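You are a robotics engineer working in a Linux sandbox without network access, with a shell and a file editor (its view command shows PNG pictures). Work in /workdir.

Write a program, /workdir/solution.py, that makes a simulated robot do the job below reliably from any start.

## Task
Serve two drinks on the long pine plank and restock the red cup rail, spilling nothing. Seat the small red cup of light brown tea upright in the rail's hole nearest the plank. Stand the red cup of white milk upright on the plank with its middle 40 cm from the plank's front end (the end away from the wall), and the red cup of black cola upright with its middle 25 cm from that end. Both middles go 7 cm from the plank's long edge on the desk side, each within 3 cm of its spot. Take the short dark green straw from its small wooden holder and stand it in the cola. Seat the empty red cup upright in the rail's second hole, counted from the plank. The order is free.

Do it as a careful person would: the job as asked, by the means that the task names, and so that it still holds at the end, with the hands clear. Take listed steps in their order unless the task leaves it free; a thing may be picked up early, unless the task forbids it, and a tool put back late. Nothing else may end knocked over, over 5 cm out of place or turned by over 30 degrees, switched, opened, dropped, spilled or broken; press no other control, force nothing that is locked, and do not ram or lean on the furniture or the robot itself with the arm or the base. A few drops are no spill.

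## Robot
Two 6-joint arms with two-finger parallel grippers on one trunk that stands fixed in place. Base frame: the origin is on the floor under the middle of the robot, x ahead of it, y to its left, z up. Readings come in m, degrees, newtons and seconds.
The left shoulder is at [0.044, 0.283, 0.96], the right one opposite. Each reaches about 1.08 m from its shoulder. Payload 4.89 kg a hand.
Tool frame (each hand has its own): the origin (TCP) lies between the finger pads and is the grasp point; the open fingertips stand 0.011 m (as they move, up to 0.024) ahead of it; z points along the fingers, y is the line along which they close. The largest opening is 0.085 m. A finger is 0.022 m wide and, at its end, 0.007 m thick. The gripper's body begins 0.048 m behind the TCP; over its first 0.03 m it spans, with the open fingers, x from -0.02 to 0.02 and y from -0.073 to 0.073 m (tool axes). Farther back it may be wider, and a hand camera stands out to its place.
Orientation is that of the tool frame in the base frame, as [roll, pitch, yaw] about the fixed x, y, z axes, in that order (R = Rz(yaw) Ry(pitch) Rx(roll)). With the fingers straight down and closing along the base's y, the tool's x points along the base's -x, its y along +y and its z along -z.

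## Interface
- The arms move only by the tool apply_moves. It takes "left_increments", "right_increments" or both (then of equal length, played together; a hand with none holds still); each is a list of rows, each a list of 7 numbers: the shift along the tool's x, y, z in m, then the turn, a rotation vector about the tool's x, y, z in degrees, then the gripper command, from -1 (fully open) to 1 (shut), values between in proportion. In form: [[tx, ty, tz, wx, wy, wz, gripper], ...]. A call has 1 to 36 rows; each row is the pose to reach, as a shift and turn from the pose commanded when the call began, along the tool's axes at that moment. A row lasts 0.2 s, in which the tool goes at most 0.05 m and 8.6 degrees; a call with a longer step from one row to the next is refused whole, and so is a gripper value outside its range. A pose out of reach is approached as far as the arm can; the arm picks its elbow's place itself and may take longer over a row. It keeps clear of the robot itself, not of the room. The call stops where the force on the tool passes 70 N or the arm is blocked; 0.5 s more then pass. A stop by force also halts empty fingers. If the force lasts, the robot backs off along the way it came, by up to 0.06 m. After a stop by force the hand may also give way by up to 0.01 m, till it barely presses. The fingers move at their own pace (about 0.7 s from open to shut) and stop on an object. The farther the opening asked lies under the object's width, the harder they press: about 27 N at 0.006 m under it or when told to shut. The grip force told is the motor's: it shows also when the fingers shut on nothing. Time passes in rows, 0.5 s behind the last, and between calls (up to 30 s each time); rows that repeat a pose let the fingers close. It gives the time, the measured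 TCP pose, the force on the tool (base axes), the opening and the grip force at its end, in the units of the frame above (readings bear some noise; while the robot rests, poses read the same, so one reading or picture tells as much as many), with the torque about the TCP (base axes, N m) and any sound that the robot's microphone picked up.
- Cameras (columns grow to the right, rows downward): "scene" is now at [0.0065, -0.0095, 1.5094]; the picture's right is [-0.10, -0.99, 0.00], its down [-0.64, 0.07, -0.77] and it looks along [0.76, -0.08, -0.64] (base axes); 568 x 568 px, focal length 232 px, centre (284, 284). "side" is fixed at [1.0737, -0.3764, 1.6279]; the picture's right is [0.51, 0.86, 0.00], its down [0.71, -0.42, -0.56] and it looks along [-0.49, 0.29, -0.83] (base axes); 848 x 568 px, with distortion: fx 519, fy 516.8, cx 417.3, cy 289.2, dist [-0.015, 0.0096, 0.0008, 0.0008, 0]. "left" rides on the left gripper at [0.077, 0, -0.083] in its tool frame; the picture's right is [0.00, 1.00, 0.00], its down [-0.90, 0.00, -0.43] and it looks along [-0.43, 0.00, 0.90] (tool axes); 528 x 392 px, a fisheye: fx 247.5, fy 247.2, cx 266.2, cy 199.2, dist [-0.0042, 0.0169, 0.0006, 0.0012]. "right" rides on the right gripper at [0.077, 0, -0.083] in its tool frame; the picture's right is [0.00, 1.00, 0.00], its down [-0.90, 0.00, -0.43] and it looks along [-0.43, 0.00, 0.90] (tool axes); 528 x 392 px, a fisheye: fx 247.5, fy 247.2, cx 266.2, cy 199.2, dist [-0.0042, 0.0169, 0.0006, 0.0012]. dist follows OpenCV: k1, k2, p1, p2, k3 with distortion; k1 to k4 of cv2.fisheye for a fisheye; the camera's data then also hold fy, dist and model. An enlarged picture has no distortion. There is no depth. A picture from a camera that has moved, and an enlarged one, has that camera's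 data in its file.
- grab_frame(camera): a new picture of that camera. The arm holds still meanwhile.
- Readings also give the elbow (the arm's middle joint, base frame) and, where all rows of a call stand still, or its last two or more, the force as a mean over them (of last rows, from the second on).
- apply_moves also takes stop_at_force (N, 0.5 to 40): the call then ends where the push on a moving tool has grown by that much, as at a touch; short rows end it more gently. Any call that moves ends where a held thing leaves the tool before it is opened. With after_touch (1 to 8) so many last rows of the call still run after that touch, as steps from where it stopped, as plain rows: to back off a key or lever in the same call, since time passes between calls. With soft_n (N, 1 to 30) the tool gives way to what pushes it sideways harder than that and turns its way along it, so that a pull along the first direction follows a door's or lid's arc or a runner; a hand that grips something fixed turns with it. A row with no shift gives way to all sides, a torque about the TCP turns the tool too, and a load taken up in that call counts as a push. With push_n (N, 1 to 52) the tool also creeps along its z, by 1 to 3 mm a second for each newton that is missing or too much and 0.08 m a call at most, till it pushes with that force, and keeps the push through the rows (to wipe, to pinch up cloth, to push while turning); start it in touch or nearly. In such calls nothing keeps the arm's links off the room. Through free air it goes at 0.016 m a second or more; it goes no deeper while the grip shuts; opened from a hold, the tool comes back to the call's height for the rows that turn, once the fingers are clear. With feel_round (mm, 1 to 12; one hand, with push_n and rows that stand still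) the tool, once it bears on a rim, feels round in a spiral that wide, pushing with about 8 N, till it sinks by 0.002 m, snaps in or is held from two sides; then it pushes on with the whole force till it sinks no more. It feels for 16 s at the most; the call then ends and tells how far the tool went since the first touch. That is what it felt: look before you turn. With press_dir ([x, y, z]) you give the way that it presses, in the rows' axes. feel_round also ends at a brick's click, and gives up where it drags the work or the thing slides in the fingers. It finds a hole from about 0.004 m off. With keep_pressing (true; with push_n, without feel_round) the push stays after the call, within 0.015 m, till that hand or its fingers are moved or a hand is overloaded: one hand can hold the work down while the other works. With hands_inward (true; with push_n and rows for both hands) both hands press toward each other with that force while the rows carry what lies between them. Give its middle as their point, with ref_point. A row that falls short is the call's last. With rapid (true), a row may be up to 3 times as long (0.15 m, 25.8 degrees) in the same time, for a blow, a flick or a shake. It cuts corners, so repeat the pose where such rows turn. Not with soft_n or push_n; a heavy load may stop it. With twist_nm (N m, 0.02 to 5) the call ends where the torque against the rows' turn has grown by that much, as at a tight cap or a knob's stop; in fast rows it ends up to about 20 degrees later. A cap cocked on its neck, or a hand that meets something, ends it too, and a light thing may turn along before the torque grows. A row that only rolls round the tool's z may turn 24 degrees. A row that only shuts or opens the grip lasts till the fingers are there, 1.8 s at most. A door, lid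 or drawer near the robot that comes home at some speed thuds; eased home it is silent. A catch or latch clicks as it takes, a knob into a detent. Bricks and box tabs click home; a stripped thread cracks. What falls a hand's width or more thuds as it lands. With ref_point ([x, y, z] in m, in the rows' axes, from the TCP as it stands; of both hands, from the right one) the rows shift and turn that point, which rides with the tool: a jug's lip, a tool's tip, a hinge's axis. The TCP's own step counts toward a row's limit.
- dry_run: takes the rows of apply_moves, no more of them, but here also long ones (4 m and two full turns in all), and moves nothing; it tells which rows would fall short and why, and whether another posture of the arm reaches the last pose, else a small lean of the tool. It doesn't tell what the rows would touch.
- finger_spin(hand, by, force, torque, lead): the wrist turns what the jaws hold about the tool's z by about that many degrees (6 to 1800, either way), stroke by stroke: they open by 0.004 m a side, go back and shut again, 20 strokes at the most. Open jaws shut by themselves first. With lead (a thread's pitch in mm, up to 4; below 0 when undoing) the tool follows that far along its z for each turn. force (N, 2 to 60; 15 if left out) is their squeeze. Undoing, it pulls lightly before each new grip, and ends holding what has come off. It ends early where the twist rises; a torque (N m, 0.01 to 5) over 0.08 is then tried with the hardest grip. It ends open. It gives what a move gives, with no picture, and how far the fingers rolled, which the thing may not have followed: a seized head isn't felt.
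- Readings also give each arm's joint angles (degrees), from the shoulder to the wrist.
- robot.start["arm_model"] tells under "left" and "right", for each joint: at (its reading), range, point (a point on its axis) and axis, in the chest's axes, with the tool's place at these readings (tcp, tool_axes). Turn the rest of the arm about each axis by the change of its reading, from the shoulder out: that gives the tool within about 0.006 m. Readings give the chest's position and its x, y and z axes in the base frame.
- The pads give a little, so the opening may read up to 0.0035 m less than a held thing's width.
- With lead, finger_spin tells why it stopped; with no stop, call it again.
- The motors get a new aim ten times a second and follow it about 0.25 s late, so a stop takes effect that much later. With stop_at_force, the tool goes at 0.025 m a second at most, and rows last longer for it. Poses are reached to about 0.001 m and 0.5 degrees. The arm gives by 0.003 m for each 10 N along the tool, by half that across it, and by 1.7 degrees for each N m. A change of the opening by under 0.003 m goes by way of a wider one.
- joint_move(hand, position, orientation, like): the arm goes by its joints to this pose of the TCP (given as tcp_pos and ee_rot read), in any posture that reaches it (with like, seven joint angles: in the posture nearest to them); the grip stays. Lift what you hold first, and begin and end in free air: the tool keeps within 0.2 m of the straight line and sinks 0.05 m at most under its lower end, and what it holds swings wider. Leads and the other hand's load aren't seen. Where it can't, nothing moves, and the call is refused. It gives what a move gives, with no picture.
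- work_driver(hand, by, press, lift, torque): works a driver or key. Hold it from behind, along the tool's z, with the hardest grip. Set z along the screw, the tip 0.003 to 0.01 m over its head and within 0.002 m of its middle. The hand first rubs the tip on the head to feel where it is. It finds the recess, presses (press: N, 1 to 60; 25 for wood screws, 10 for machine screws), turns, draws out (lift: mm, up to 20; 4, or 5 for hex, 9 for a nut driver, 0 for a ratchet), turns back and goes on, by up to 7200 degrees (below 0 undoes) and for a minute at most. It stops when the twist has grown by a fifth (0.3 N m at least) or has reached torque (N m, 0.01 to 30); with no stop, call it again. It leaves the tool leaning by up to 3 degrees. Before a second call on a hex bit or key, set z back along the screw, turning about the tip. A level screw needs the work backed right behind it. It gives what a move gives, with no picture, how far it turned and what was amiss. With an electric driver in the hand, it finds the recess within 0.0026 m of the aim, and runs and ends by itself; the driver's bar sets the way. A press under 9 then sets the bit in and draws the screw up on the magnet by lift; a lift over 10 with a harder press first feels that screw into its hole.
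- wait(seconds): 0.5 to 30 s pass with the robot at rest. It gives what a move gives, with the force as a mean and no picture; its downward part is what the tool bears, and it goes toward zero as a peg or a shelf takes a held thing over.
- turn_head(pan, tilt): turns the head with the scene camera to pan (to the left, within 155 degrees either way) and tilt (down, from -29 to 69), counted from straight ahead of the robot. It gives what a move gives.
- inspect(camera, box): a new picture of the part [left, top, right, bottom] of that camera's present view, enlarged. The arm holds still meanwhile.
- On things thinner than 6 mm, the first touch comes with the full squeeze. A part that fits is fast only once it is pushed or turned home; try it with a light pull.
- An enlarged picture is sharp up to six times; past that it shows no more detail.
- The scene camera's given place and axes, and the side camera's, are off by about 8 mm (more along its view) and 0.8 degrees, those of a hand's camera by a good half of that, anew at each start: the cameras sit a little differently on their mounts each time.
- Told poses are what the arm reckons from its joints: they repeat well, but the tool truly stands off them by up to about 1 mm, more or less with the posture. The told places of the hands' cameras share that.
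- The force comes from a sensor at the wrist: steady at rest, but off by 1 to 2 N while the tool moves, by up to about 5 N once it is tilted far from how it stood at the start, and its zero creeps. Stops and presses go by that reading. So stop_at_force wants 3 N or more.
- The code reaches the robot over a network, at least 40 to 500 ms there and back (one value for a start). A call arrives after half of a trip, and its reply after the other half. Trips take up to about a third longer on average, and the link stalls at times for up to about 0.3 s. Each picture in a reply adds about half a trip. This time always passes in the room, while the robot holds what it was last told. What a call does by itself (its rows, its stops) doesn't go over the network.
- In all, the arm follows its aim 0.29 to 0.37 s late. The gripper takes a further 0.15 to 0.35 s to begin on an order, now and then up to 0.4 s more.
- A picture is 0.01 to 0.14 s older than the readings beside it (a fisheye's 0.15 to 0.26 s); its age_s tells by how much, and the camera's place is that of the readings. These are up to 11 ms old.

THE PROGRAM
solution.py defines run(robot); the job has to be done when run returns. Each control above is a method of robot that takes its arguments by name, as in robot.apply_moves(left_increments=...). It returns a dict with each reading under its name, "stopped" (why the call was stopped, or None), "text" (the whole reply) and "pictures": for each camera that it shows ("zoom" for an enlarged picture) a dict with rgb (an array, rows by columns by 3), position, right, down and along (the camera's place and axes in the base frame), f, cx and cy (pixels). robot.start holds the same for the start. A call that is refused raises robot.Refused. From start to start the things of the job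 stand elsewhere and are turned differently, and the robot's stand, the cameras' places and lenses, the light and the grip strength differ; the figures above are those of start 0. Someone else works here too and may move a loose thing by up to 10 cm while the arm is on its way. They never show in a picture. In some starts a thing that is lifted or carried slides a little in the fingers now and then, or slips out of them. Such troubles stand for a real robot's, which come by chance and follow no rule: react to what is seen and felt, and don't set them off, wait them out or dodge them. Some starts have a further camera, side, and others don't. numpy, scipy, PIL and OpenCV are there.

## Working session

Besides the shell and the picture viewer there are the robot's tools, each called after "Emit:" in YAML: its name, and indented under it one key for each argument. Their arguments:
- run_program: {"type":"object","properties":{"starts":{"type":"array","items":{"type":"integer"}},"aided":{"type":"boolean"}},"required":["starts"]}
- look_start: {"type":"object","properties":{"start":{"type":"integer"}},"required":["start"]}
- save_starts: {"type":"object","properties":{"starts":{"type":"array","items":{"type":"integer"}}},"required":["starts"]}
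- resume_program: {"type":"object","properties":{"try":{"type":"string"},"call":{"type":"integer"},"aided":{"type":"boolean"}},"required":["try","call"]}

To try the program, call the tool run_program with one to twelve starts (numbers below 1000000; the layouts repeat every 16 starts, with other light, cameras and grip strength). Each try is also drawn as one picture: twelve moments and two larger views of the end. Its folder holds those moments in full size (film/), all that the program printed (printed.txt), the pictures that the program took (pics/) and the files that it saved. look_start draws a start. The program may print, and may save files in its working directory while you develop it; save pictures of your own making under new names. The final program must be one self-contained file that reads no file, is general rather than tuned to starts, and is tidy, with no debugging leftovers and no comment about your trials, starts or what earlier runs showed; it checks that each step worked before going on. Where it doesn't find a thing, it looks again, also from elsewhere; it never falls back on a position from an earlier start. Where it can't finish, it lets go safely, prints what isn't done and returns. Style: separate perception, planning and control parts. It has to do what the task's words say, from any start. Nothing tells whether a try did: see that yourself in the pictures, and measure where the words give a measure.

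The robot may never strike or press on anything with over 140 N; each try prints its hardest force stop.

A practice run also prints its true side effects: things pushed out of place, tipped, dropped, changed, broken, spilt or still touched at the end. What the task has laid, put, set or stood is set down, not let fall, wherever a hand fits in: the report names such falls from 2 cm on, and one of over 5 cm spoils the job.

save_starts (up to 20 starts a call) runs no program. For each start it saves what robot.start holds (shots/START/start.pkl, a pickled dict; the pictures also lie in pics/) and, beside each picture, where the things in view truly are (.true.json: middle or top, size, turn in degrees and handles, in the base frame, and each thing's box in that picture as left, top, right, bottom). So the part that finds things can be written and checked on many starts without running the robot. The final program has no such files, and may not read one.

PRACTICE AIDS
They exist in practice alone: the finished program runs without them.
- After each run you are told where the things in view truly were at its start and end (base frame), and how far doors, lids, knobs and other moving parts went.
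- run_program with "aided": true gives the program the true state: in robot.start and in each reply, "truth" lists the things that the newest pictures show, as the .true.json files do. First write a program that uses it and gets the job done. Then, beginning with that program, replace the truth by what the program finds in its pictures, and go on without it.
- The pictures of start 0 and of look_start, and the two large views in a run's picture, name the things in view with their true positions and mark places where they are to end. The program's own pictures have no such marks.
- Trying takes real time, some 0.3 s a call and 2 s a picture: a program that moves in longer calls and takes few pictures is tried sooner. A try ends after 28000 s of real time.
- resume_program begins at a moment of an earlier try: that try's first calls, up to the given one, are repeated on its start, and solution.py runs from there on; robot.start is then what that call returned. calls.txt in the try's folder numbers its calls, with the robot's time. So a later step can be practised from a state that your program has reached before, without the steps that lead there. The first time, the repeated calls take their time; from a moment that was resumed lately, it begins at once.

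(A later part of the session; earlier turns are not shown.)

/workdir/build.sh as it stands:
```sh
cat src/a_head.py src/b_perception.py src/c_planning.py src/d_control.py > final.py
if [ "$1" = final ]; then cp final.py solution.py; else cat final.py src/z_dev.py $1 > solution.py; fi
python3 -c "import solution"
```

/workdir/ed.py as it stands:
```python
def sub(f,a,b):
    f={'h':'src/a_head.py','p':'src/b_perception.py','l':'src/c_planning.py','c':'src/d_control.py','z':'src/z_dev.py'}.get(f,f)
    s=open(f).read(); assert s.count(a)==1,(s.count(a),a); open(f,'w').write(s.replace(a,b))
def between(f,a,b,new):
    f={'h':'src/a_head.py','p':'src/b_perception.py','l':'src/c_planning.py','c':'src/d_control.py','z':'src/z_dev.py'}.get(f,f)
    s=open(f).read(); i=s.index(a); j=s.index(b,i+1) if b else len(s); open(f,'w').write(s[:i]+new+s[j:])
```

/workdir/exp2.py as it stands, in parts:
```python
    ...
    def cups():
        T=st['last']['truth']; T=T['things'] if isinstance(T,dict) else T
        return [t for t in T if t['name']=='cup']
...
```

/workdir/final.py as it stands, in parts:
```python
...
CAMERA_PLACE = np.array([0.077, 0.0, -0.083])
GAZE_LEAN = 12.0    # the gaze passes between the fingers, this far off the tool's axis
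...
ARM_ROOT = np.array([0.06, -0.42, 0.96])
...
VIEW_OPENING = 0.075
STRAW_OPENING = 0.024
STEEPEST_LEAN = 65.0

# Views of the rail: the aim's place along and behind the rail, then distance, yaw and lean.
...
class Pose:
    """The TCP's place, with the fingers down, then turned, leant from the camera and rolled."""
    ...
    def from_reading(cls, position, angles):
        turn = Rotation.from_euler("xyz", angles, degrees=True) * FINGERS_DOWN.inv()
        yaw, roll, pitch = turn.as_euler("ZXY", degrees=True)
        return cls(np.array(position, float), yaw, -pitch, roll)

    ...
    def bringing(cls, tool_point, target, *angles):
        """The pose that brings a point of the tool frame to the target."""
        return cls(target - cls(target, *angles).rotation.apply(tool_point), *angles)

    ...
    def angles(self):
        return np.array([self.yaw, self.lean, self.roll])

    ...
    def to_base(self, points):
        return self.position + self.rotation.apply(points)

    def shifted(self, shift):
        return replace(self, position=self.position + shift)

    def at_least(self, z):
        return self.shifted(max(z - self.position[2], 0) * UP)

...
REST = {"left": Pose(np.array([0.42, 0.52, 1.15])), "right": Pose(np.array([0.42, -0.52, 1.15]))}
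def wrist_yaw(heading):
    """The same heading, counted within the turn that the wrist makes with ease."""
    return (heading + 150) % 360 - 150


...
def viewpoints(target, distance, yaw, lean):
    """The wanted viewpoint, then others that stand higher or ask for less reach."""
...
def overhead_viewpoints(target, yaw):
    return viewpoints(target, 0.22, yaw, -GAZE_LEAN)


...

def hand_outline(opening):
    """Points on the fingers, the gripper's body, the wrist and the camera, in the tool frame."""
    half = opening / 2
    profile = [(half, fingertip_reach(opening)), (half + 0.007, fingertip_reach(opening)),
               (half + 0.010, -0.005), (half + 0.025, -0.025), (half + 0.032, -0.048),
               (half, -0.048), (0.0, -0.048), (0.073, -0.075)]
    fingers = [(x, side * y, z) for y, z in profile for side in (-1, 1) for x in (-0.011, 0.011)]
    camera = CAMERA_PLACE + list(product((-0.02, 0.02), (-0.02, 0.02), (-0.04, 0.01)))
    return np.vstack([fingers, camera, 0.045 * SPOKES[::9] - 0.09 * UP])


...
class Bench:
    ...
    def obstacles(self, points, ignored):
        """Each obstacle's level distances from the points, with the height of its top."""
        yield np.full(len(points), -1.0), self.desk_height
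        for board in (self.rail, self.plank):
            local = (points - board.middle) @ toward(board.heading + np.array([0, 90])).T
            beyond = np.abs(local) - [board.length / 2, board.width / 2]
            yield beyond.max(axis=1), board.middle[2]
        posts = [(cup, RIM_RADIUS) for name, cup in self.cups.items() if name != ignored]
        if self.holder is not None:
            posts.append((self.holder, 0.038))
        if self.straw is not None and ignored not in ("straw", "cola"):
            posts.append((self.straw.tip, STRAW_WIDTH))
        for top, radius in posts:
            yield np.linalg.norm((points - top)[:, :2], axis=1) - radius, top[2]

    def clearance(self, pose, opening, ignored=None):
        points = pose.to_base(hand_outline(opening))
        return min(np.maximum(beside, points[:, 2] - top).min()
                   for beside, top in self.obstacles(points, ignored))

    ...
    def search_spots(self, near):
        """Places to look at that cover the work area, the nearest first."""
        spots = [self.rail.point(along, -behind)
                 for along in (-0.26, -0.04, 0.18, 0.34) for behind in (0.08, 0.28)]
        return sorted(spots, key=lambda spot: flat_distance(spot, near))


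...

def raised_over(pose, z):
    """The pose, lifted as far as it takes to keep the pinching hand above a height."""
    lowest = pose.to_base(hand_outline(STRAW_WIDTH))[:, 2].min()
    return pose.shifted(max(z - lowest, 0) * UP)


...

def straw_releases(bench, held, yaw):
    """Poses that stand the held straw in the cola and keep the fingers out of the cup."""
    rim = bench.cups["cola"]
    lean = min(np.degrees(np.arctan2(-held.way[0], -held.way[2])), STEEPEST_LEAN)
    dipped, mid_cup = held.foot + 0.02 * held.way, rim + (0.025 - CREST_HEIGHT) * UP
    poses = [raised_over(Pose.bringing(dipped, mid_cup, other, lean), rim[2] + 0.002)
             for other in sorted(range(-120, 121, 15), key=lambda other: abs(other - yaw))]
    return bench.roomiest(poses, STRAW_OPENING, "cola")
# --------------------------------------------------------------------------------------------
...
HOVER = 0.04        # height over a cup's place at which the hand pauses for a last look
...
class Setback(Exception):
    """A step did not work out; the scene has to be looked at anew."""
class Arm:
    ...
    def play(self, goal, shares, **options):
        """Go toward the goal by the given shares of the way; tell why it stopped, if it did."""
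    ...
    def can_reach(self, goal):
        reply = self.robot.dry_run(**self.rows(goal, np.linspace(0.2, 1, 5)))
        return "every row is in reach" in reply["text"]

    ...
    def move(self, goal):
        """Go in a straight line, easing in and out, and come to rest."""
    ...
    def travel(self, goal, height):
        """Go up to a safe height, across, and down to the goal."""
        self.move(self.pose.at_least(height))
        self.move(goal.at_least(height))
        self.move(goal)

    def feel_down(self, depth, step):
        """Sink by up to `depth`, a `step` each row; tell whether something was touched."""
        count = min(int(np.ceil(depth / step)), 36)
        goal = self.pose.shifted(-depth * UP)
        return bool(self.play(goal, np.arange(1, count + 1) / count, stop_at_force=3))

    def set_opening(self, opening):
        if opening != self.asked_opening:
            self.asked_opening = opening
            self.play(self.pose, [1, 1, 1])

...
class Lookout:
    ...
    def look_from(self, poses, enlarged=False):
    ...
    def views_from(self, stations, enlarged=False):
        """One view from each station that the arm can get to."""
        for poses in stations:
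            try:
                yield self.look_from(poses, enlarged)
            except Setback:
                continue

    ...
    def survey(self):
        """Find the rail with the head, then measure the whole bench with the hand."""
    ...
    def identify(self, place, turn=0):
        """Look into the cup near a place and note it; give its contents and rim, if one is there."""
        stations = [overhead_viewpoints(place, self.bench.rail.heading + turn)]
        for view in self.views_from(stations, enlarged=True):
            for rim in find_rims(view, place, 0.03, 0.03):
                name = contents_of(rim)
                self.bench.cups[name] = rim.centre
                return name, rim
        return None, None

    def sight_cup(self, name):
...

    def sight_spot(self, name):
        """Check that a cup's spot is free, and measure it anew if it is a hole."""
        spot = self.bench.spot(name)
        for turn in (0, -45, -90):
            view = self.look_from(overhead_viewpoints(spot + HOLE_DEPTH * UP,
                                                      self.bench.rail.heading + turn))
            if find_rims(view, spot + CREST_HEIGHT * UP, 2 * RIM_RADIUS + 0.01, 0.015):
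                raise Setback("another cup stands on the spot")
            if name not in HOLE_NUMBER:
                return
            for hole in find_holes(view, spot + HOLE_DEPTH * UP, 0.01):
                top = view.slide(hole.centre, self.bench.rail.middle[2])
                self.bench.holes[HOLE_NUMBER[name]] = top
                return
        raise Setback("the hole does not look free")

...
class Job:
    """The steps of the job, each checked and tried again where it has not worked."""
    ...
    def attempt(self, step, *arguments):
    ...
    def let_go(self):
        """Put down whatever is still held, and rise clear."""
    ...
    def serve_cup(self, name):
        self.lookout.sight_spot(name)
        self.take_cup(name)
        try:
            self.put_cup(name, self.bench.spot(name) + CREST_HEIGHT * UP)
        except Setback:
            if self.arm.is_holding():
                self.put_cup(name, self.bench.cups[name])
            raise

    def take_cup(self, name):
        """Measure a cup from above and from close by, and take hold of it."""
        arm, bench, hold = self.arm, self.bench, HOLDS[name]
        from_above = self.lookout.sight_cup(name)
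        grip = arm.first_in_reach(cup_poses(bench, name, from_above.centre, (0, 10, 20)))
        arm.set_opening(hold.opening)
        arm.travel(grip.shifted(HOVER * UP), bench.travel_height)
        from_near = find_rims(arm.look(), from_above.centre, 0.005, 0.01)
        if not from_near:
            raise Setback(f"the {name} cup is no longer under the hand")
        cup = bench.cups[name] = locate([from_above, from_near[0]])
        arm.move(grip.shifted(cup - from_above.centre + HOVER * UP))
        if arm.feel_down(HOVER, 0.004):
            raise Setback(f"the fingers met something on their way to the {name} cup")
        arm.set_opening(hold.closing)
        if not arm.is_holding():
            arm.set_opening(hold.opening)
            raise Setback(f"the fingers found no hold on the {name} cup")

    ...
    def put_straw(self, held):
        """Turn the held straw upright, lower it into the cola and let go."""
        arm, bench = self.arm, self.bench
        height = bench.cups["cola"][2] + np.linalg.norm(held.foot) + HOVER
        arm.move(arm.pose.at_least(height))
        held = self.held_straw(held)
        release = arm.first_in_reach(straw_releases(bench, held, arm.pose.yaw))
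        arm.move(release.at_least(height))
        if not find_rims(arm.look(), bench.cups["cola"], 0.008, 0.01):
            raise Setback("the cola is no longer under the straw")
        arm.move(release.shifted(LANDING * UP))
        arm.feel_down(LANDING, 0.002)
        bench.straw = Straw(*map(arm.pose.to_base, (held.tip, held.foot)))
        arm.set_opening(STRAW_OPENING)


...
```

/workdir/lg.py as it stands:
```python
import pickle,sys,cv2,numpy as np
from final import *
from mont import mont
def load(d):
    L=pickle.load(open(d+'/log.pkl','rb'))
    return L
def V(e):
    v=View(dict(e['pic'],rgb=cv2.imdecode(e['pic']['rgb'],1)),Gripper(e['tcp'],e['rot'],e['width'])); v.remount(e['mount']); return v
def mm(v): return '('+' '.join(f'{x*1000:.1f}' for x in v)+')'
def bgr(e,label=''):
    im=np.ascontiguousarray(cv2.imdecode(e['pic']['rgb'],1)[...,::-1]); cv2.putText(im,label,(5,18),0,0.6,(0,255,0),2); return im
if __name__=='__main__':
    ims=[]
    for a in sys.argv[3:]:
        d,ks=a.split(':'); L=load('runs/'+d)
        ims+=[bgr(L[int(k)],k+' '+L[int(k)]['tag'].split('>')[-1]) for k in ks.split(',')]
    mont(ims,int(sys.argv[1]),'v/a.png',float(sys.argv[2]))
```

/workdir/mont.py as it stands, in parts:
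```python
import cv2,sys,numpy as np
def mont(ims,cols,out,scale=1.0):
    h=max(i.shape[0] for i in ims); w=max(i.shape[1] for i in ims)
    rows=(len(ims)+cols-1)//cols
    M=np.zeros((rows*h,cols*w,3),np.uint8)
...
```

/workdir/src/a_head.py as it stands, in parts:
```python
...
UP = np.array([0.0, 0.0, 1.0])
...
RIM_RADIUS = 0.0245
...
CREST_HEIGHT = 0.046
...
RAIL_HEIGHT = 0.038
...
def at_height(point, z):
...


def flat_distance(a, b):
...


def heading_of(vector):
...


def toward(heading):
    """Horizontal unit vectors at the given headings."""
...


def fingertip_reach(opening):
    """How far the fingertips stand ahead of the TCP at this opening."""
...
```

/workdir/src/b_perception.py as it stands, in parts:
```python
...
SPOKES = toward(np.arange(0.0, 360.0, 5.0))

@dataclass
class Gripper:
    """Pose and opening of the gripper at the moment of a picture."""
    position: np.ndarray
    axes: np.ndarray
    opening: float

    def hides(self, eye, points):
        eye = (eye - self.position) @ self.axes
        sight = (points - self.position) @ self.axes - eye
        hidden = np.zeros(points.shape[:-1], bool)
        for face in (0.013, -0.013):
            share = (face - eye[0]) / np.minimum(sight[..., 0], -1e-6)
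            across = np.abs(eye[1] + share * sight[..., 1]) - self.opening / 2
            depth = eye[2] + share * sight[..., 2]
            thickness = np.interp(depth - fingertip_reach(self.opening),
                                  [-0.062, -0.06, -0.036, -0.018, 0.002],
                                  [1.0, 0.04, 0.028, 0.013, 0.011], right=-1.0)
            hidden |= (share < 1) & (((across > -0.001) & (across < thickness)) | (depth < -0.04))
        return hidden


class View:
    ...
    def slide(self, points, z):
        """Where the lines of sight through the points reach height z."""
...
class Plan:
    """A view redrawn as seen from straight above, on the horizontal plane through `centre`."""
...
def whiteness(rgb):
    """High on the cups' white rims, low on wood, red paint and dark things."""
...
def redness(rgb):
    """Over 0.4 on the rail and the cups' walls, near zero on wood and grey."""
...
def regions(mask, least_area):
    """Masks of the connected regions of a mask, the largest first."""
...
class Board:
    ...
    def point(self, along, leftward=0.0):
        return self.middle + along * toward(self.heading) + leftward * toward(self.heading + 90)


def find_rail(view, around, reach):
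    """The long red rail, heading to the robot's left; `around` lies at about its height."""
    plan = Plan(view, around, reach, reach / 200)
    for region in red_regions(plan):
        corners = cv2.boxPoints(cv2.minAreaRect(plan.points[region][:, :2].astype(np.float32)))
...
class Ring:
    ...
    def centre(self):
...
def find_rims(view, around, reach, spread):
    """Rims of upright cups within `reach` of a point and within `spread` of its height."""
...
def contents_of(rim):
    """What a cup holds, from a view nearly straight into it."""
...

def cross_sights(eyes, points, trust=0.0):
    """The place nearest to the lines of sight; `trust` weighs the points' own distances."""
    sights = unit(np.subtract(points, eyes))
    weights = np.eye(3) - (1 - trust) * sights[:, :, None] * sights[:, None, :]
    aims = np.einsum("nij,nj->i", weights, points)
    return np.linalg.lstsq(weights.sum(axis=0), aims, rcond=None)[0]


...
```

Emit:
run_program:
  starts: [0,2,3,6]
  aided: true

```text
start 0: the program ran to its end; ended at 976 s after 557 calls; force stops 0; side effects: straw was dropped, not set down; picture: runs/023_start0/film.png
truly, at the start (base frame, m): blue-marked cup middle [0.601, -0.274, 0.832], turned -116.0 degrees; fourth cup rail hole top [0.567, -0.115, 0.775], turned -90.0 degrees; cup middle [0.569, -0.022, 0.799], turned 10.0 degrees; serving plank top [0.8, -0.23, 0.808], turned -90.0 degrees; cup middle [0.563, 0.066, 0.799], turned -40.0 degrees; short stirring straw middle [0.671, 0.175, 0.791], turned -50.0 degrees; cup middle [0.726, 0.007, 0.774], turned 129.0 degrees; third cup rail hole top [0.569, -0.022, 0.775], turned -90.0 degrees; straw holder middle [0.668, 0.179, 0.764], turned -50.0 degrees
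truly, at the end (base frame, m): blue-marked cup middle [0.567, -0.116, 0.799], turned -116.0 degrees; fourth cup rail hole top [0.567, -0.115, 0.775], turned -90.0 degrees; cup middle [0.902, -0.23, 0.832], turned 12.0 degrees; serving plank top [0.8, -0.23, 0.808], turned -90.0 degrees; cup middle [0.756, -0.223, 0.832], turned -37.0 degrees; short stirring straw middle [0.753, -0.23, 0.843], turned -146.0 degrees; cup middle [0.569, -0.022, 0.799], turned 129.0 degrees; third cup rail hole top [0.569, -0.022, 0.775], turned -90.0 degrees; tripod head knob middle [1.073, -0.382, 0.803], turned to 0.0 degrees (shut 0.0, open 270.0); measuring spoon middle [1.144, -0.168, 0.859], turned 86.0 degrees; spoon rest middle [1.142, -0.221, 0.834], turned -106.0 degrees; tripod head middle [1.085, -0.424, 0.815], turned -94.0 degrees; tripod head plate middle [1.096, -0.445, 0.833], turned to 0.0 degrees (shut 0.0, open 180.0)
truly, parts that move: tripod head plate turns from 0 (shut) to 180 (open) degrees: 0 at the start, 0 to 0 on the way, 0 at the end; tripod head knob turns from 0 (shut) to 270 (open) degrees: 0 at the start, 0 to 0 on the way, 0 at the end
RECOVERED 0 try 0
RECOVERED 1 try 0
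RECOVERED 2 try 0
Setback: the hand did not get where it was sent.
RECOVERED 3 try 1
RECOVERED 4 try 0

start 2: the program ran to its end; ended at 644 s after 421 calls; force stops 0; side effects: straw was dropped, not set down; picture: runs/023_start2/film.png
truly, at the start (base frame, m): blue-marked cup middle [0.637, -0.16, 0.832], turned -73.0 degrees; fourth cup rail hole top [0.567, -0.065, 0.775], turned -90.0 degrees; cup middle [0.569, 0.028, 0.799], turned 10.0 degrees; serving plank top [0.8, -0.18, 0.808], turned -90.0 degrees; cup middle [0.563, 0.116, 0.799], turned -40.0 degrees; short stirring straw middle [0.671, 0.225, 0.791], turned -50.0 degrees; cup middle [0.748, 0.07, 0.774], turned 147.0 degrees; third cup rail hole top [0.569, 0.028, 0.775], turned -90.0 degrees; straw holder middle [0.668, 0.229, 0.764], turned -50.0 degrees
truly, at the end (base frame, m): blue-marked cup middle [0.567, -0.065, 0.799], turned -69.0 degrees; fourth cup rail hole top [0.567, -0.065, 0.775], turned -90.0 degrees; cup middle [0.902, -0.182, 0.832], turned 12.0 degrees; serving plank top [0.8, -0.18, 0.808], turned -90.0 degrees; cup middle [0.749, -0.186, 0.832], turned -38.0 degrees; short stirring straw middle [0.779, 0.229, 0.753], turned 125.0 degrees; cup middle [0.57, 0.028, 0.799], turned 124.0 degrees; third cup rail hole top [0.569, 0.028, 0.775], turned -90.0 degrees; straw holder middle [0.668, 0.229, 0.764], turned -50.0 degrees; usb connector middle [0.888, 0.253, 0.755], turned -74.0 degrees; barrel connector middle [0.892, 0.298, 0.755], turned -115.0 degrees; glass bowl middle [1.115, 0.203, 0.793], turned -90.0 degrees
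truly, parts that move: tripod head plate turns from 0 (shut) to 180 (open) degrees: 0 at the start, 0 to 0 on the way, 0 at the end; hole punch lever turns from 0 (shut) to 20 (open) degrees: -0 at the start, -0 to -0 on the way, -0 at the end; tripod head knob turns from 0 (shut) to 270 (open) degrees: 0 at the start, 0 to 0 on the way, 0 at the end; binder cover turns from 0 (shut) to 175 (open) degrees: -0 at the start, -0 to -0 on the way, -0 at the end
RECOVERED 0 try 0
RECOVERED 1 try 0
Setback: no clear pose is in reach.
Setback: no clear pose is in reach.
Setback: no clear pose is in reach.
FAILED 2

start 3: the program ran to its end; ended at 872 s after 498 calls; force stops 0; side effects: straw was dropped, not set down; picture: runs/023_start3/film.png
truly, at the start (base frame, m): blue-marked cup middle [0.543, -0.176, 0.832], turned 10.0 degrees; fourth cup rail hole top [0.467, -0.065, 0.775], turned -90.0 degrees; cup middle [0.469, 0.028, 0.799], turned 10.0 degrees; serving plank top [0.7, -0.18, 0.808], turned -90.0 degrees; cup middle [0.463, 0.116, 0.799], turned -40.0 degrees; short stirring straw middle [0.571, 0.225, 0.791], turned -50.0 degrees; cup middle [0.643, 0.068, 0.774], turned -80.0 degrees; third cup rail hole top [0.469, 0.028, 0.775], turned -90.0 degrees; straw holder middle [0.568, 0.229, 0.764], turned -50.0 degrees; tripod head knob middle [0.973, -0.332, 0.803], turned to 0.0 degrees (shut 0.0, open 270.0); tripod head plate middle [0.996, -0.395, 0.833], turned to 0.0 degrees (shut 0.0, open 180.0); usb connector middle [0.788, 0.253, 0.755], turned -74.0 degrees; tripod head middle [0.985, -0.374, 0.815], turned -94.0 degrees; barrel connector middle [0.792, 0.298, 0.755], turned -115.0 degrees
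truly, at the end (base frame, m): blue-marked cup middle [0.467, -0.066, 0.799], turned 11.0 degrees; fourth cup rail hole top [0.467, -0.065, 0.775], turned -90.0 degrees; cup middle [0.801, -0.181, 0.832], turned 12.0 degrees; serving plank top [0.7, -0.18, 0.808], turned -90.0 degrees; cup middle [0.653, -0.185, 0.832], turned -39.0 degrees; short stirring straw middle [0.66, -0.183, 0.843], turned -105.0 degrees; cup middle [0.468, 0.028, 0.799], turned -77.0 degrees; third cup rail hole top [0.469, 0.028, 0.775], turned -90.0 degrees; tripod head knob middle [0.973, -0.332, 0.803], turned to 0.0 degrees (shut 0.0, open 270.0); measuring spoon middle [1.044, -0.119, 0.859], turned 86.0 degrees; spoon rest middle [1.042, -0.171, 0.834], turned -107.0 degrees; tripod head middle [0.985, -0.374, 0.815], turned -94.0 degrees; tripod head plate middle [0.996, -0.395, 0.833], turned to 0.0 degrees (shut 0.0, open 180.0)
truly, parts that move: tripod head knob turns from 0 (shut) to 270 (open) degrees: 0 at the start, 0 to 0 on the way, 0 at the end; tripod head plate turns from 0 (shut) to 180 (open) degrees: 0 at the start, 0 to 0 on the way, 0 at the end
RECOVERED 0 try 0
RECOVERED 1 try 0
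RECOVERED 2 try 0
RECOVERED 3 try 0
RECOVERED 4 try 0

start 6: the program ran to its end; ended at 615 s after 332 calls; force stops 0; side effects: none; picture: runs/023_start6/film.png
truly, at the start (base frame, m): blue-marked cup middle [0.649, -0.205, 0.832], turned -102.0 degrees; fourth cup rail hole top [0.567, -0.065, 0.775], turned -90.0 degrees; cup middle [0.569, 0.028, 0.799], turned 10.0 degrees; serving plank top [0.8, -0.18, 0.808], turned -90.0 degrees; cup middle [0.563, 0.116, 0.799], turned -40.0 degrees; short stirring straw middle [0.671, 0.225, 0.791], turned -50.0 degrees; cup middle [0.752, 0.087, 0.774], turned 172.0 degrees; third cup rail hole top [0.569, 0.028, 0.775], turned -90.0 degrees; straw holder middle [0.668, 0.229, 0.764], turned -50.0 degrees
truly, at the end (base frame, m): blue-marked cup middle [0.567, -0.066, 0.799], turned -102.0 degrees; fourth cup rail hole top [0.567, -0.065, 0.775], turned -90.0 degrees; cup middle [0.902, -0.181, 0.832], turned 11.0 degrees; serving plank top [0.8, -0.18, 0.808], turned -90.0 degrees; cup middle [0.752, -0.181, 0.832], turned -39.0 degrees; short stirring straw middle [0.733, 0.023, 0.753], turned -39.0 degrees; cup middle [0.568, 0.027, 0.799], turned 173.0 degrees; third cup rail hole top [0.569, 0.028, 0.775], turned -90.0 degrees; straw holder middle [0.668, 0.229, 0.764], turned -50.0 degrees; usb connector middle [0.888, 0.253, 0.755], turned -74.0 degrees; barrel connector middle [0.892, 0.298, 0.755], turned -115.0 degrees
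truly, parts that move: tripod head knob turns from 0 (shut) to 270 (open) degrees: 0 at the start, 0 to 0 on the way, 0 at the end; tripod head plate turns from 0 (shut) to 180 (open) degrees: 0 at the start, 0 to 0 on the way, 0 at the end; hole punch lever turns from 0 (shut) to 20 (open) degrees: -0 at the start, -0 to -0 on the way, -0 at the end
Setback: the hand did not get where it was sent.
Setback: the hand did not get where it was sent.
Setback: the hand did not get where it was sent.
FAILED 0
```

```bash
cd /workdir && grep -B7 -m1 "did not get" runs/023_start6/trace.txt | cut -c1-220; grep -B7 -m1 "did not get" runs/023_start0/trace.txt | cut -c1-220; grep "contents_of cola\|RECOV\|put_straw>feel\|locate_straw" runs/023_start0/trace.txt | cut -c1-160
```

```text
    find_held_foot (-0.4 -0.9 -0.0)
  dry serve_straw>put_straw>first_in_reach>can_reach right hand would fall short: row 4, 5 (row 4: joint 3 at its end (1 is at the shoulder); short by 0.
#241 420s serve>serve_straw>put_straw>move (744.6 -152.8 958.9) w6.0 f19.6 F[0.3, 1.5, 0.2]  
#242 422s serve>serve_straw>put_straw>move (746.3 -167.6 958.5) w6.0 f19.1 F[-0.3, 0.8, 0.5]  
#243 423s serve>serve_straw>put_straw>move (746.6 -173.2 958.8) w6.0 f19.2 F[0.1, 1.4, 0.7]  
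#244 427s _run>serve>serve_straw>move (715.4 -2.4 959.4) w6.0 f19.3 F[-0.1, 0.3, -0.3]  
#245 430s _run>serve>serve_straw>move (715.1 -2.3 814.4) w6.0 f19.7 F[0.4, 0.2, -0.1]  
Setback: the hand did not get where it was sent.
  dry serve_straw>put_straw>first_in_reach>can_reach right hand would fall short: row 3, 4, 5 (row 3: joint 3 at its end (1 is at the shoulder); short by
#436 748s serve>serve_straw>put_straw>move (736.3 -36.1 959.5) w5.9 f25.3 F[0.7, 0.1, -0.7]  
#437 750s serve>serve_straw>put_straw>move (736.5 -56.9 958.8) w5.9 f24.9 F[0.7, 0.2, -0.8]  
#438 751s serve>serve_straw>put_straw>move (738.8 -94.8 957.9) w5.9 f25.3 F[0.5, -0.1, -1.3]  
#439 754s _run>serve>serve_straw>move (724.0 108.1 958.6) w5.9 f25.1 F[1.3, -0.1, -0.4]  
#440 756s _run>serve>serve_straw>move (725.2 107.2 957.7) w5.9 f25.5 F[0.9, -0.3, -0.6]  
#441 759s _run>serve>serve_straw>move (725.6 107.3 814.2) w5.9 f25.4 F[0.9, 0.0, -0.4]  
Setback: the hand did not get where it was sent.
    contents_of cola(562.7 66.6 825.7)
    locate_straw 3 (670.9 175.4 828.5) (670.9 175.1 758.5) tilt 0.2
    contents_of cola(562.9 66.6 825.5)
    contents_of cola(752.2 -231.2 857.1)
    locate_straw 3 (671.0 175.5 828.3) (671.1 175.2 758.3) tilt 0.2
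    contents_of cola(752.1 -230.9 857.3)
    locate_straw 3 (709.8 33.4 753.8) (647.6 1.3 753.5) tilt 89.8
#249 398s serve>serve_straw>put_straw>feel_down (750.6 -231.7 912.1) w5.9 f25.5 F[0.7, -0.3, 0.0]  
RECOVERED 0 try 0
    locate_straw 3 (772.9 -215.1 872.5) (742.8 -238.9 813.9) tilt 33.2
    contents_of cola(753.2 -234.7 857.4)
    locate_straw 3 (703.0 106.1 754.5) (722.8 173.3 754.3) tilt 89.9
#312 510s serve>serve_straw>put_straw>feel_down (752.6 -233.6 912.4) w5.9 f25.0 F[0.4, 0.0, -0.6]  
RECOVERED 1 try 0
    locate_straw 2 (742.5 -258.9 872.2) (758.5 -223.3 814.1) tilt 33.8
    contents_of cola(754.1 -232.9 857.2)
    locate_straw 3 (711.6 73.1 754.8) (687.9 7.3 754.0) tilt 89.3
#375 632s serve>serve_straw>put_straw>feel_down (752.9 -232.7 911.8) w5.9 f25.1 F[1.0, 0.1, -0.6]  
RECOVERED 2 try 0
    locate_straw 2 (743.3 -256.6 871.5) (759.3 -221.6 813.0) tilt 33.3
    contents_of cola(755.5 -229.5 857.2)
    locate_straw 3 (774.7 149.9 754.1) (721.5 104.4 753.6) tilt 89.6
    contents_of cola(755.8 -229.7 856.6)
    locate_straw 3 (774.5 148.9 753.7) (721.5 103.2 753.5) tilt 89.8
#486 842s serve>serve_straw>put_straw>feel_down (755.5 -221.8 911.8) w5.9 f25.2 F[0.7, 0.4, -0.6]  
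RECOVERED 3 try 1
    locate_straw 3 (755.8 -253.4 872.0) (757.5 -216.0 812.9) tilt 32.4
    contents_of cola(756.3 -223.1 857.1)
    locate_straw 3 (749.8 37.0 753.6) (692.5 -3.1 753.6) tilt 90.0
#551 964s serve>serve_straw>put_straw>feel_down (757.9 -217.7 912.5) w5.9 f25.2 F[0.9, 0.7, -0.4]  
RECOVERED 4 try 0
```

```bash
cd /workdir && python3 - <<'E'
from lg import *
for d in ('runs/023_start6','runs/023_start0','runs/023_start3'):
    L=load(d)
    for i,e in enumerate(L):
        if 'put_straw' in e['tag']:
            p=Pose.from_reading(e['tcp'],Rotation.from_matrix(e['rot']).as_euler('xyz',degrees=True)); print(d[-7:],i,e['tag'].split('>')[-1],mm(p.position),p.angles.round())
E
sed -n 238,246p runs/023_start6/calls.txt | cut -c1-300
```

```text
_start6 48 held_straw (715.5 -2.6 959.6) [-129.   -1.    0.]
_start6 54 held_straw (714.2 -2.1 960.3) [-129.   -0.    0.]
_start6 60 held_straw (712.2 -3.1 961.2) [-129.   -0.   -0.]
_start0 48 held_straw (705.3 31.4 961.7) [27.  0. -0.]
_start0 49 put_straw (751.0 -231.6 961.5) [30. 65. -0.]
_start0 60 held_straw (704.5 111.0 960.2) [-107.    0.    0.]
_start0 61 put_straw (753.1 -233.5 960.3) [-105.   65.   -0.]
_start0 72 held_straw (689.4 12.0 959.7) [-110.   -1.    0.]
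_start0 73 put_straw (753.2 -232.7 960.4) [-105.   65.    0.]
_start0 84 held_straw (725.2 107.9 960.3) [-140.   -0.    0.]
_start0 90 held_straw (725.4 106.8 960.6) [-139.    0.   -0.]
_start0 91 put_straw (757.2 -220.9 960.8) [-90.  65.  -0.]
_start0 102 held_straw (696.7 -0.1 960.5) [-145.   -0.    0.]
_start0 103 put_straw (757.5 -217.6 960.2) [-105.   65.   -0.]
_start3 48 held_straw (540.7 104.5 961.9) [-160.    0.    0.]
_start3 49 put_straw (650.6 -180.6 961.8) [120.  65.   0.]
_start3 60 held_straw (584.4 155.0 964.7) [48. 20. -0.]
_start3 61 put_straw (648.8 -187.0 964.8) [45. 20.  0.]
_start3 72 held_straw (590.6 109.4 962.4) [-170.    0.   -0.]
_start3 73 put_straw (652.1 -183.7 962.5) [120.  65.   0.]
_start3 84 held_straw (586.3 131.5 964.4) [47. 20.  0.]
_start3 85 put_straw (650.5 -188.5 963.7) [45. 20.  0.]
_start3 96 held_straw (580.2 71.1 960.9) [12. -0.  0.]
_start3 97 put_straw (653.0 -186.2 961.9) [15. 65. -0.]
238 416.2 s grab_frame
239 416.6 s dry_run
240 416.9 s dry_run
241 420.1 s apply_moves
242 421.6 s apply_moves
243 422.9 s apply_moves
244 426.8 s apply_moves
245 429.9 s apply_moves
246 434.8 s apply_moves
```

```bash
cd /workdir && cat > e9.py <<'E'
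from ed import *
# straw release
between('l','def hand_outline(opening):','@dataclass\nclass Bench','''def finger_outline(opening):
    """Points on the fingers and the gripper's body, in the tool frame."""
    half = opening / 2
    profile = [(half, fingertip_reach(opening)), (half + 0.007, fingertip_reach(opening)),
               (half + 0.010, -0.005), (half + 0.025, -0.025), (half + 0.032, -0.048),
               (half, -0.048), (0.0, -0.048), (0.073, -0.075)]
    return [(x, side * y, z) for y, z in profile for side in (-1, 1) for x in (-0.011, 0.011)]


def hand_outline(opening):
    """Points on the fingers, the camera and the wrist, in the tool frame."""
    camera = CAMERA_PLACE + list(product((-0.02, 0.02), (-0.02, 0.02), (-0.04, 0.01)))
    return np.vstack([finger_outline(opening), camera, 0.045 * SPOKES[::9] - 0.09 * UP])


''')
sub('l','''keep the pinching hand above a height."""
    lowest = pose.to_base(hand_outline(''','''keep the pinching fingers above a height."""
    lowest = pose.to_base(finger_outline(''')
sub('l','def straw_releases(bench, held, yaw):','def straw_releases(bench, held):')
sub('l','''    poses = [raised_over(Pose.bringing(dipped, mid_cup, other, lean), rim[2] + 0.002)
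             for other in sorted(range(-120, 121, 15), key=lambda other: abs(other - yaw))]
''','''    poses = [raised_over(Pose.bringing(dipped, mid_cup, yaw, lean), rim[2] + 0.004)
             for yaw in heading_of(rim - ARM_ROOT) + np.array([30, 60, 0, -30, -60])]
''')
sub('c','straw_releases(bench, held, arm.pose.yaw)','straw_releases(bench, held)')
# toppled cup
sub('p','''        return self.middle + along * toward(self.heading) + leftward * toward(self.heading + 90)
''','''        return self.middle + along * toward(self.heading) + leftward * toward(self.heading + 90)

    def beyond(self, points):
        """How far points lie outside the outline, as seen from above."""
        local = (points - self.middle) @ toward(self.heading + np.array([0, 90])).T
        return np.max(np.abs(local) - [self.length / 2, self.width / 2], axis=-1)
''')
sub('l','''            local = (points - board.middle) @ toward(board.heading + np.array([0, 90])).T
            beyond = np.abs(local) - [board.length / 2, board.width / 2]
            yield beyond.max(axis=1), board.middle[2]
''','''            yield board.beyond(points), board.middle[2]
''')
sub('p','''def cross_sights(''','''@dataclass
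class ToppledCup:
    """A cup on its side or on its head: the middles of its red wall and of its white lip."""
    middle: np.ndarray
    mouth: np.ndarray


def find_toppled_cups(view, around, reach, rail):
    """Red patches of a cup's size, beside the rail, that border on white."""
    plan = Plan(view, around, reach, 0.001)
    red = (redness(plan.rgb) > 0.25) & plan.valid
    for z in (rail.middle[2], rail.middle[2] - RAIL_HEIGHT):
        red &= rail.beyond(view.slide(plan.points, z)) > 0.002
    white = plan.rgb[..., 2] > 0.85 * plan.rgb[..., 0] + 5
    for wall in regions(ndimage.binary_opening(red, iterations=3), 800):
        wall = ndimage.binary_closing(wall, iterations=6)
        lip = white & ndimage.binary_dilation(wall, iterations=5) & ~wall
        if wall.sum() < 2800 and lip.sum() > 40:
            yield ToppledCup(plan.points[wall].mean(axis=0), plan.points[lip].mean(axis=0))


def cross_sights(''')
sub('l','''def raised_over(''','''def tipping_strokes(bench, cup):
    """First and last poses of rising pushes that tip a toppled cup over its far edge."""
    headings = [heading_of(cup.middle - cup.mouth)]
    if flat_distance(cup.middle, cup.mouth) < 0.014:
        open_desk = bench.rail.point(0.0, -0.16)
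        headings = heading_of(open_desk - cup.middle) + np.array([0, 45, -45, 90, -90])
    for heading, side, lean in product(headings, (1, -1), (0, 15, -15)):
        edge = at_height(cup.middle, bench.desk_height) + RIM_RADIUS * toward(heading)
        fingertips = np.array([-0.011 * side, 0.0, fingertip_reach(PUSH_OPENING)])
        stroke = [Pose.bringing(fingertips, edge + ahead * toward(heading) + above * UP,
                                wrist_yaw(heading + 90 - 90 * side), lean)
                  for ahead, above in ((-0.055, 0.030), (0.008, 0.055))]
        if all(bench.clearance(pose, PUSH_OPENING) > 0.002 for pose in stroke):
            yield stroke


def raised_over(''')
sub('l','STRAW_OPENING = 0.024\n','STRAW_OPENING = 0.024\nPUSH_OPENING = 0.018\n')
sub('c','''            for rim in find_rims(view, place, 0.03, 0.03):
                name = contents_of(rim)
                self.bench.cups[name] = rim.centre
                return name, rim
''','''            for rim in find_rims(view, place, 0.03, 0.03):
                if rim.centre[2] > self.bench.desk_height + CREST_HEIGHT / 2:
                    name = contents_of(rim)
                    self.bench.cups[name] = rim.centre
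                    return name, rim
''')
sub('c','''    def sight_spot(self, name):''','''    def sight_toppled_cup(self):
        """Search the desk for a toppled cup, and look down on it."""
        rail, height = self.bench.rail, self.bench.desk_height + 0.03
        for spot in self.bench.search_spots(rail.middle):
            station = viewpoints(spot, 0.3, rail.heading - 45, -GAZE_LEAN)
            for view in self.views_from([station]):
                for seen in find_toppled_cups(view, at_height(spot, height), 0.2, rail):
                    for closer in self.views_from([overhead_viewpoints(seen.middle, 45)], True):
                        for cup in find_toppled_cups(closer, seen.middle, 0.06, rail):
                            return cup
        raise Setback("no toppled cup is in view")

    def sight_spot(self, name):''')
sub('c','''        self.lookout.sight_spot(name)
        self.take_cup(name)''','''        if name == "empty" and name not in self.bench.cups:
            self.attempt(self.right_cup)
        self.lookout.sight_spot(name)
        self.take_cup(name)''')
sub('c','''    def take_cup(self, name):''','''    def right_cup(self):
        """Tip the toppled empty cup from its side onto its base, or from its head onto its side."""
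        arm, bench = self.arm, self.bench
        for first, last in tipping_strokes(bench, self.lookout.sight_toppled_cup()):
            if arm.can_reach(first) and arm.can_reach(last):
                arm.set_opening(PUSH_OPENING)
                arm.travel(first.shifted(HOVER * UP), bench.travel_height)
                arm.feel_down(HOVER, 0.004)
                arm.play(last, np.linspace(0.05, 1, 20), stop_at_force=5)
                bench.cups["empty"] = at_height(last.position, bench.desk_height + CREST_HEIGHT)
                return
        raise Setback("there is no room to right the cup")

    def take_cup(self, name):''')
E
python3 e9.py
cat > exp8.py <<'E'

def _run(robot):
    job=Job(robot); arm=job.arm
    job.idle_arm.move(REST['left']); job.lookout.survey(); bench=job.bench
    rng=np.random.default_rng(int(abs(arm.mount[0])*1e8))
    def truth():
        T=robot.grab_frame(camera='right')['truth']; T=T['things'] if isinstance(T,dict) else T
        return [(t['centre'],t['tilt']) for t in T if t['name']=='cup' and t['centre'][2]<0.79]
    o=job.lookout.sight_toppled_cup
    def spy():
        c=o(); print('seen',np.round(c.middle,3),round(flat_distance(c.middle,c.mouth),3),round(heading_of(c.mouth-c.middle)),truth())
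        if flip: c=ToppledCup(c.middle,2*c.middle-c.mouth)
        return c
    job.lookout.sight_toppled_cup=spy
    for k in range(4):
        try:
            job.take_cup('empty')
            arm.move(arm.pose.at_least(0.88))
            q=bench.rail.point(rng.uniform(-0.03,0.05),-rng.uniform(0.12,0.17))
            arm.move(Pose(at_height(q,0.87),rng.uniform(-60,150),-50)); arm.set_opening(0.03); arm.play(arm.pose,[1]*10)
            bench.cups.pop('empty')
        except Setback as e:
            print('drop',k,e); job.let_go(); break
        for n in range(5):
            flip=(n==0 and k%2==1)
            if not job.attempt(job.right_cup): break
            job.lookout.look_from(overhead_viewpoints(bench.cups['empty'],45)); t=truth(); print('AFTER',k,n,flip,t)
            if t and t[0][1]<10: break
            bench.cups.pop('empty')
E
sh build.sh exp8.py
```

```text
(no output)
```

Emit:
run_program:
  starts: [0,2,3]
  aided: true

```text
start 0: the program ran to its end; ended at 189 s after 175 calls; force stops 0; side effects: none; picture: runs/024_start0/film.png
truly, at the start (base frame, m): blue-marked cup middle [0.601, -0.274, 0.832], turned -116.0 degrees; fourth cup rail hole top [0.567, -0.115, 0.775], turned -90.0 degrees; cup middle [0.569, -0.022, 0.799], turned 10.0 degrees; serving plank top [0.8, -0.23, 0.808], turned -90.0 degrees; cup middle [0.563, 0.066, 0.799], turned -40.0 degrees; short stirring straw middle [0.671, 0.175, 0.791], turned -50.0 degrees; cup middle [0.726, 0.007, 0.774], turned 129.0 degrees; third cup rail hole top [0.569, -0.022, 0.775], turned -90.0 degrees; straw holder middle [0.668, 0.179, 0.764], turned -50.0 degrees
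truly, at the end (base frame, m): blue-marked cup middle [0.601, -0.274, 0.832], turned -116.0 degrees; fourth cup rail hole top [0.567, -0.115, 0.775], turned -90.0 degrees; cup middle [0.569, -0.022, 0.799], turned 10.0 degrees; serving plank top [0.8, -0.23, 0.808], turned -90.0 degrees; cup middle [0.563, 0.066, 0.799], turned -40.0 degrees; short stirring straw middle [0.671, 0.175, 0.791], turned -50.0 degrees; cup middle [0.82, -0.021, 0.774], turned -9.0 degrees; third cup rail hole top [0.569, -0.022, 0.775], turned -90.0 degrees; usb connector middle [0.888, 0.203, 0.755], turned -74.0 degrees; straw holder middle [0.668, 0.179, 0.764], turned -50.0 degrees; barrel connector middle [0.892, 0.248, 0.755], turned -115.0 degrees; glass bowl middle [1.115, 0.153, 0.793], turned -90.0 degrees; foam bowl middle [1.16, -0.055, 0.773], turned -90.0 degrees; measuring spoon middle [1.144, -0.168, 0.859], turned 86.0 degrees; spoon rest middle [1.142, -0.221, 0.834], turned -106.0 degrees
truly, parts that move: tripod head plate turns from 0 (shut) to 180 (open) degrees: 0 at the start, 0 to 0 on the way, 0 at the end; tripod head knob turns from 0 (shut) to 270 (open) degrees: 0 at the start, 0 to 0 on the way, 0 at the end
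Setback: no toppled cup is in view.
drop 1 the empty cup is not standing anywhere in view

start 2: the program ran to its end; ended at 99 s after 68 calls; force stops 0; side effects: none; picture: runs/024_start2/film.png
truly, at the start (base frame, m): blue-marked cup middle [0.637, -0.16, 0.832], turned -73.0 degrees; fourth cup rail hole top [0.567, -0.065, 0.775], turned -90.0 degrees; cup middle [0.569, 0.028, 0.799], turned 10.0 degrees; serving plank top [0.8, -0.18, 0.808], turned -90.0 degrees; cup middle [0.563, 0.116, 0.799], turned -40.0 degrees; short stirring straw middle [0.671, 0.225, 0.791], turned -50.0 degrees; cup middle [0.748, 0.07, 0.774], turned 147.0 degrees; third cup rail hole top [0.569, 0.028, 0.775], turned -90.0 degrees; straw holder middle [0.668, 0.229, 0.764], turned -50.0 degrees
truly, at the end (base frame, m): blue-marked cup middle [0.637, -0.16, 0.832], turned -73.0 degrees; fourth cup rail hole top [0.567, -0.065, 0.775], turned -90.0 degrees; cup middle [0.569, 0.028, 0.799], turned 10.0 degrees; serving plank top [0.8, -0.18, 0.808], turned -90.0 degrees; cup middle [0.563, 0.116, 0.799], turned -40.0 degrees; short stirring straw middle [0.671, 0.225, 0.791], turned -50.0 degrees; cup middle [0.72, 0.065, 0.774], turned 94.0 degrees; third cup rail hole top [0.569, 0.028, 0.775], turned -90.0 degrees; straw holder middle [0.668, 0.229, 0.764], turned -50.0 degrees; usb connector middle [0.888, 0.253, 0.755], turned -74.0 degrees; barrel connector middle [0.892, 0.298, 0.755], turned -115.0 degrees; glass bowl middle [1.115, 0.203, 0.793], turned -90.0 degrees
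truly, parts that move: tripod head plate turns from 0 (shut) to 180 (open) degrees: 0 at the start, 0 to 0 on the way, 0 at the end
drop 0 the hand did not get where it was sent
CRASH Traceback (most recent call last):
<run_path>.Setback: the hand did not get where it was sent

During handling of the above exception, another exception occurred:

Traceback (most recent call last):
<run_path>.Setback: the hand did not get where it was sent

start 3: the program ran to its end; ended at 170 s after 152 calls; force stops 0; side effects: none; picture: runs/024_start3/film.png
truly, at the start (base frame, m): blue-marked cup middle [0.543, -0.176, 0.832], turned 10.0 degrees; fourth cup rail hole top [0.467, -0.065, 0.775], turned -90.0 degrees; cup middle [0.469, 0.028, 0.799], turned 10.0 degrees; serving plank top [0.7, -0.18, 0.808], turned -90.0 degrees; cup middle [0.463, 0.116, 0.799], turned -40.0 degrees; short stirring straw middle [0.571, 0.225, 0.791], turned -50.0 degrees; cup middle [0.643, 0.068, 0.774], turned -80.0 degrees; third cup rail hole top [0.469, 0.028, 0.775], turned -90.0 degrees; straw holder middle [0.568, 0.229, 0.764], turned -50.0 degrees; tripod head knob middle [0.973, -0.332, 0.803], turned to 0.0 degrees (shut 0.0, open 270.0); tripod head plate middle [0.996, -0.395, 0.833], turned to 0.0 degrees (shut 0.0, open 180.0); usb connector middle [0.788, 0.253, 0.755], turned -74.0 degrees; tripod head middle [0.985, -0.374, 0.815], turned -94.0 degrees; barrel connector middle [0.792, 0.298, 0.755], turned -115.0 degrees
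truly, at the end (base frame, m): blue-marked cup middle [0.543, -0.176, 0.832], turned 10.0 degrees; fourth cup rail hole top [0.467, -0.065, 0.775], turned -90.0 degrees; cup middle [0.469, 0.028, 0.799], turned 10.0 degrees; serving plank top [0.7, -0.18, 0.808], turned -90.0 degrees; cup middle [0.463, 0.116, 0.799], turned -40.0 degrees; short stirring straw middle [0.571, 0.225, 0.791], turned -50.0 degrees; cup middle [0.635, 0.016, 0.77], turned 105.0 degrees; third cup rail hole top [0.469, 0.028, 0.775], turned -90.0 degrees; measuring spoon middle [1.044, -0.119, 0.859], turned 86.0 degrees; spoon rest middle [1.042, -0.171, 0.834], turned -107.0 degrees; tripod head knob middle [0.973, -0.332, 0.803], turned to 0.0 degrees (shut 0.0, open 270.0); tripod head middle [0.985, -0.374, 0.815], turned -94.0 degrees; tripod head plate middle [0.996, -0.395, 0.833], turned to 0.0 degrees (shut 0.0, open 180.0); foam bowl middle [1.06, -0.006, 0.773], turned -90.0 degrees; dowel middle [1.073, -0.282, 0.79], turned -112.0 degrees
truly, parts that move: tripod head knob turns from 0 (shut) to 270 (open) degrees: 0 at the start, 0 to 0 on the way, 0 at the end; tripod head plate turns from 0 (shut) to 180 (open) degrees: 0 at the start, 0 to 0 on the way, 0 at the end
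Setback: no toppled cup is in view.
drop 1 the empty cup is not standing anywhere in view
```

```bash
cd /workdir && for s in 0 3; do grep "pic.*toppled" runs/024_start$s/trace.txt | tr '\n' ' ' | sed 's/_run>right_cup>spy>sight_toppled_cup//g'; echo; done; python3 - <<'E'
from lg import *
ims=[]
for d in ('runs/024_start0','runs/024_start3'):
    L=load(d)
    ks=[i for i,e in enumerate(L) if 'toppled' in e['tag']]
    print([(i,L[i]['pic'].get('model')) for i in ks])
    ims+=[cv2.resize(bgr(L[i],str(i)),(528,392)) for i in ks[:6]]
mont(ims,4,'v/a.png',0.6)
E
```

```text
  pic13    pic14    pic15    pic16    pic17    pic18  
  pic13    pic14    pic15    pic16    pic17    pic18  
[(13, 'fisheye'), (14, 'fisheye'), (15, 'fisheye'), (16, 'fisheye'), (17, 'fisheye'), (18, 'fisheye')]
[(13, 'fisheye'), (14, 'fisheye'), (15, 'fisheye'), (16, 'fisheye'), (17, 'fisheye'), (18, 'fisheye')]
```

View /workdir/v/a.png

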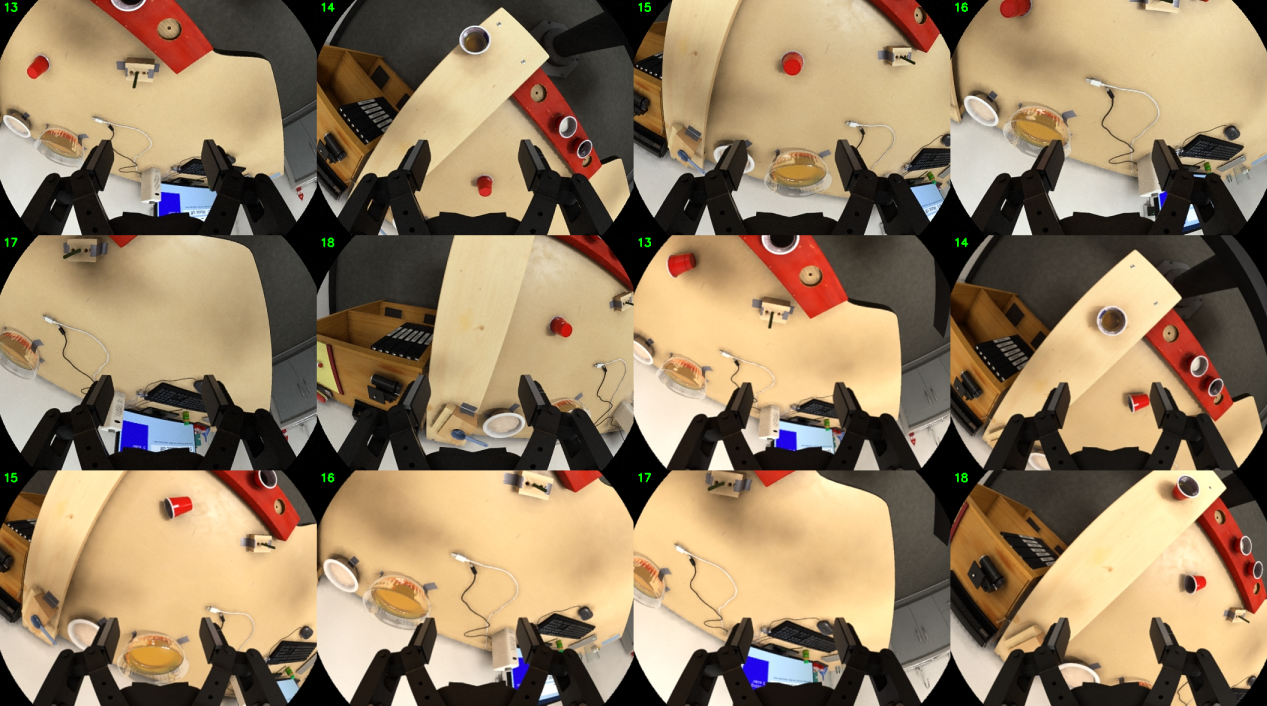

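```bash
cd /workdir && grep -A8 "_run>set_opening" runs/024_start3/trace.txt | cut -c1-200 | head -14; cat > e10.py <<'E'
from ed import *
between('p','''    white = plan.rgb[..., 2] > 0.85''','def cross_sights(','''    white = whiteness(plan.rgb)
    for wall in regions(ndimage.binary_opening(red, iterations=3), 800):
        wall = ndimage.binary_closing(wall, iterations=6)
        gap = ndimage.distance_transform_edt(~wall)
        border = (gap > 0) & (gap < 6)
        lip = border & (white >= np.percentile(white[border], 90))
        if wall.sum() < 2800:
            yield ToppledCup(plan.points[wall].mean(axis=0), plan.points[lip].mean(axis=0))


''')
E
python3 e10.py; sed -i 's/rng.uniform(-60,150),-50/rng.uniform(-40,120),50/' exp8.py; sh build.sh exp8.py
```

```text
#55 88s _run>set_opening (619.2 127.3 869.5) w30.4 f0.0 F[0.7, -0.9, -0.3]  
#56 91s _run (619.2 127.3 869.5) w30.4 f0.1 F[0.2, -0.6, -0.5]  
#58 93s right_cup>spy>sight_toppled_cup>move (618.5 125.1 890.8) w30.4 f0.1 F[0.8, -0.8, -1.2]  
#59 94s right_cup>spy>sight_toppled_cup>move (617.8 124.8 902.8) w30.4 f0.1 F[0.6, -0.8, -0.9]  
#60 96s right_cup>spy>sight_toppled_cup>move (617.2 124.2 908.4) w30.4 f0.0 F[0.8, -0.5, -0.9]  
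  dry spy>sight_toppled_cup>first_in_reach>can_reach right hand would fall short: row 1, 2, 3, 4, 5 (row 1: joint 3 at its end (1 is at the shoulder); sh
  dry spy>sight_toppled_cup>first_in_reach>can_reach right hand would fall short: row 1, 2, 3, 4, 5 (row 1: joint 3 at its end (1 is at the shoulder); sh
  dry spy>sight_toppled_cup>first_in_reach>can_reach right hand would fall short: row 1, 2, 3, 4, 5 (row 1: joint 3 at its end (1 is at the shoulder); sh
  dry spy>sight_toppled_cup>first_in_reach>can_reach right hand would fall short: row 1 (row 1: joint 3 at its end (1 is at the shoulder); short by 0.018
```

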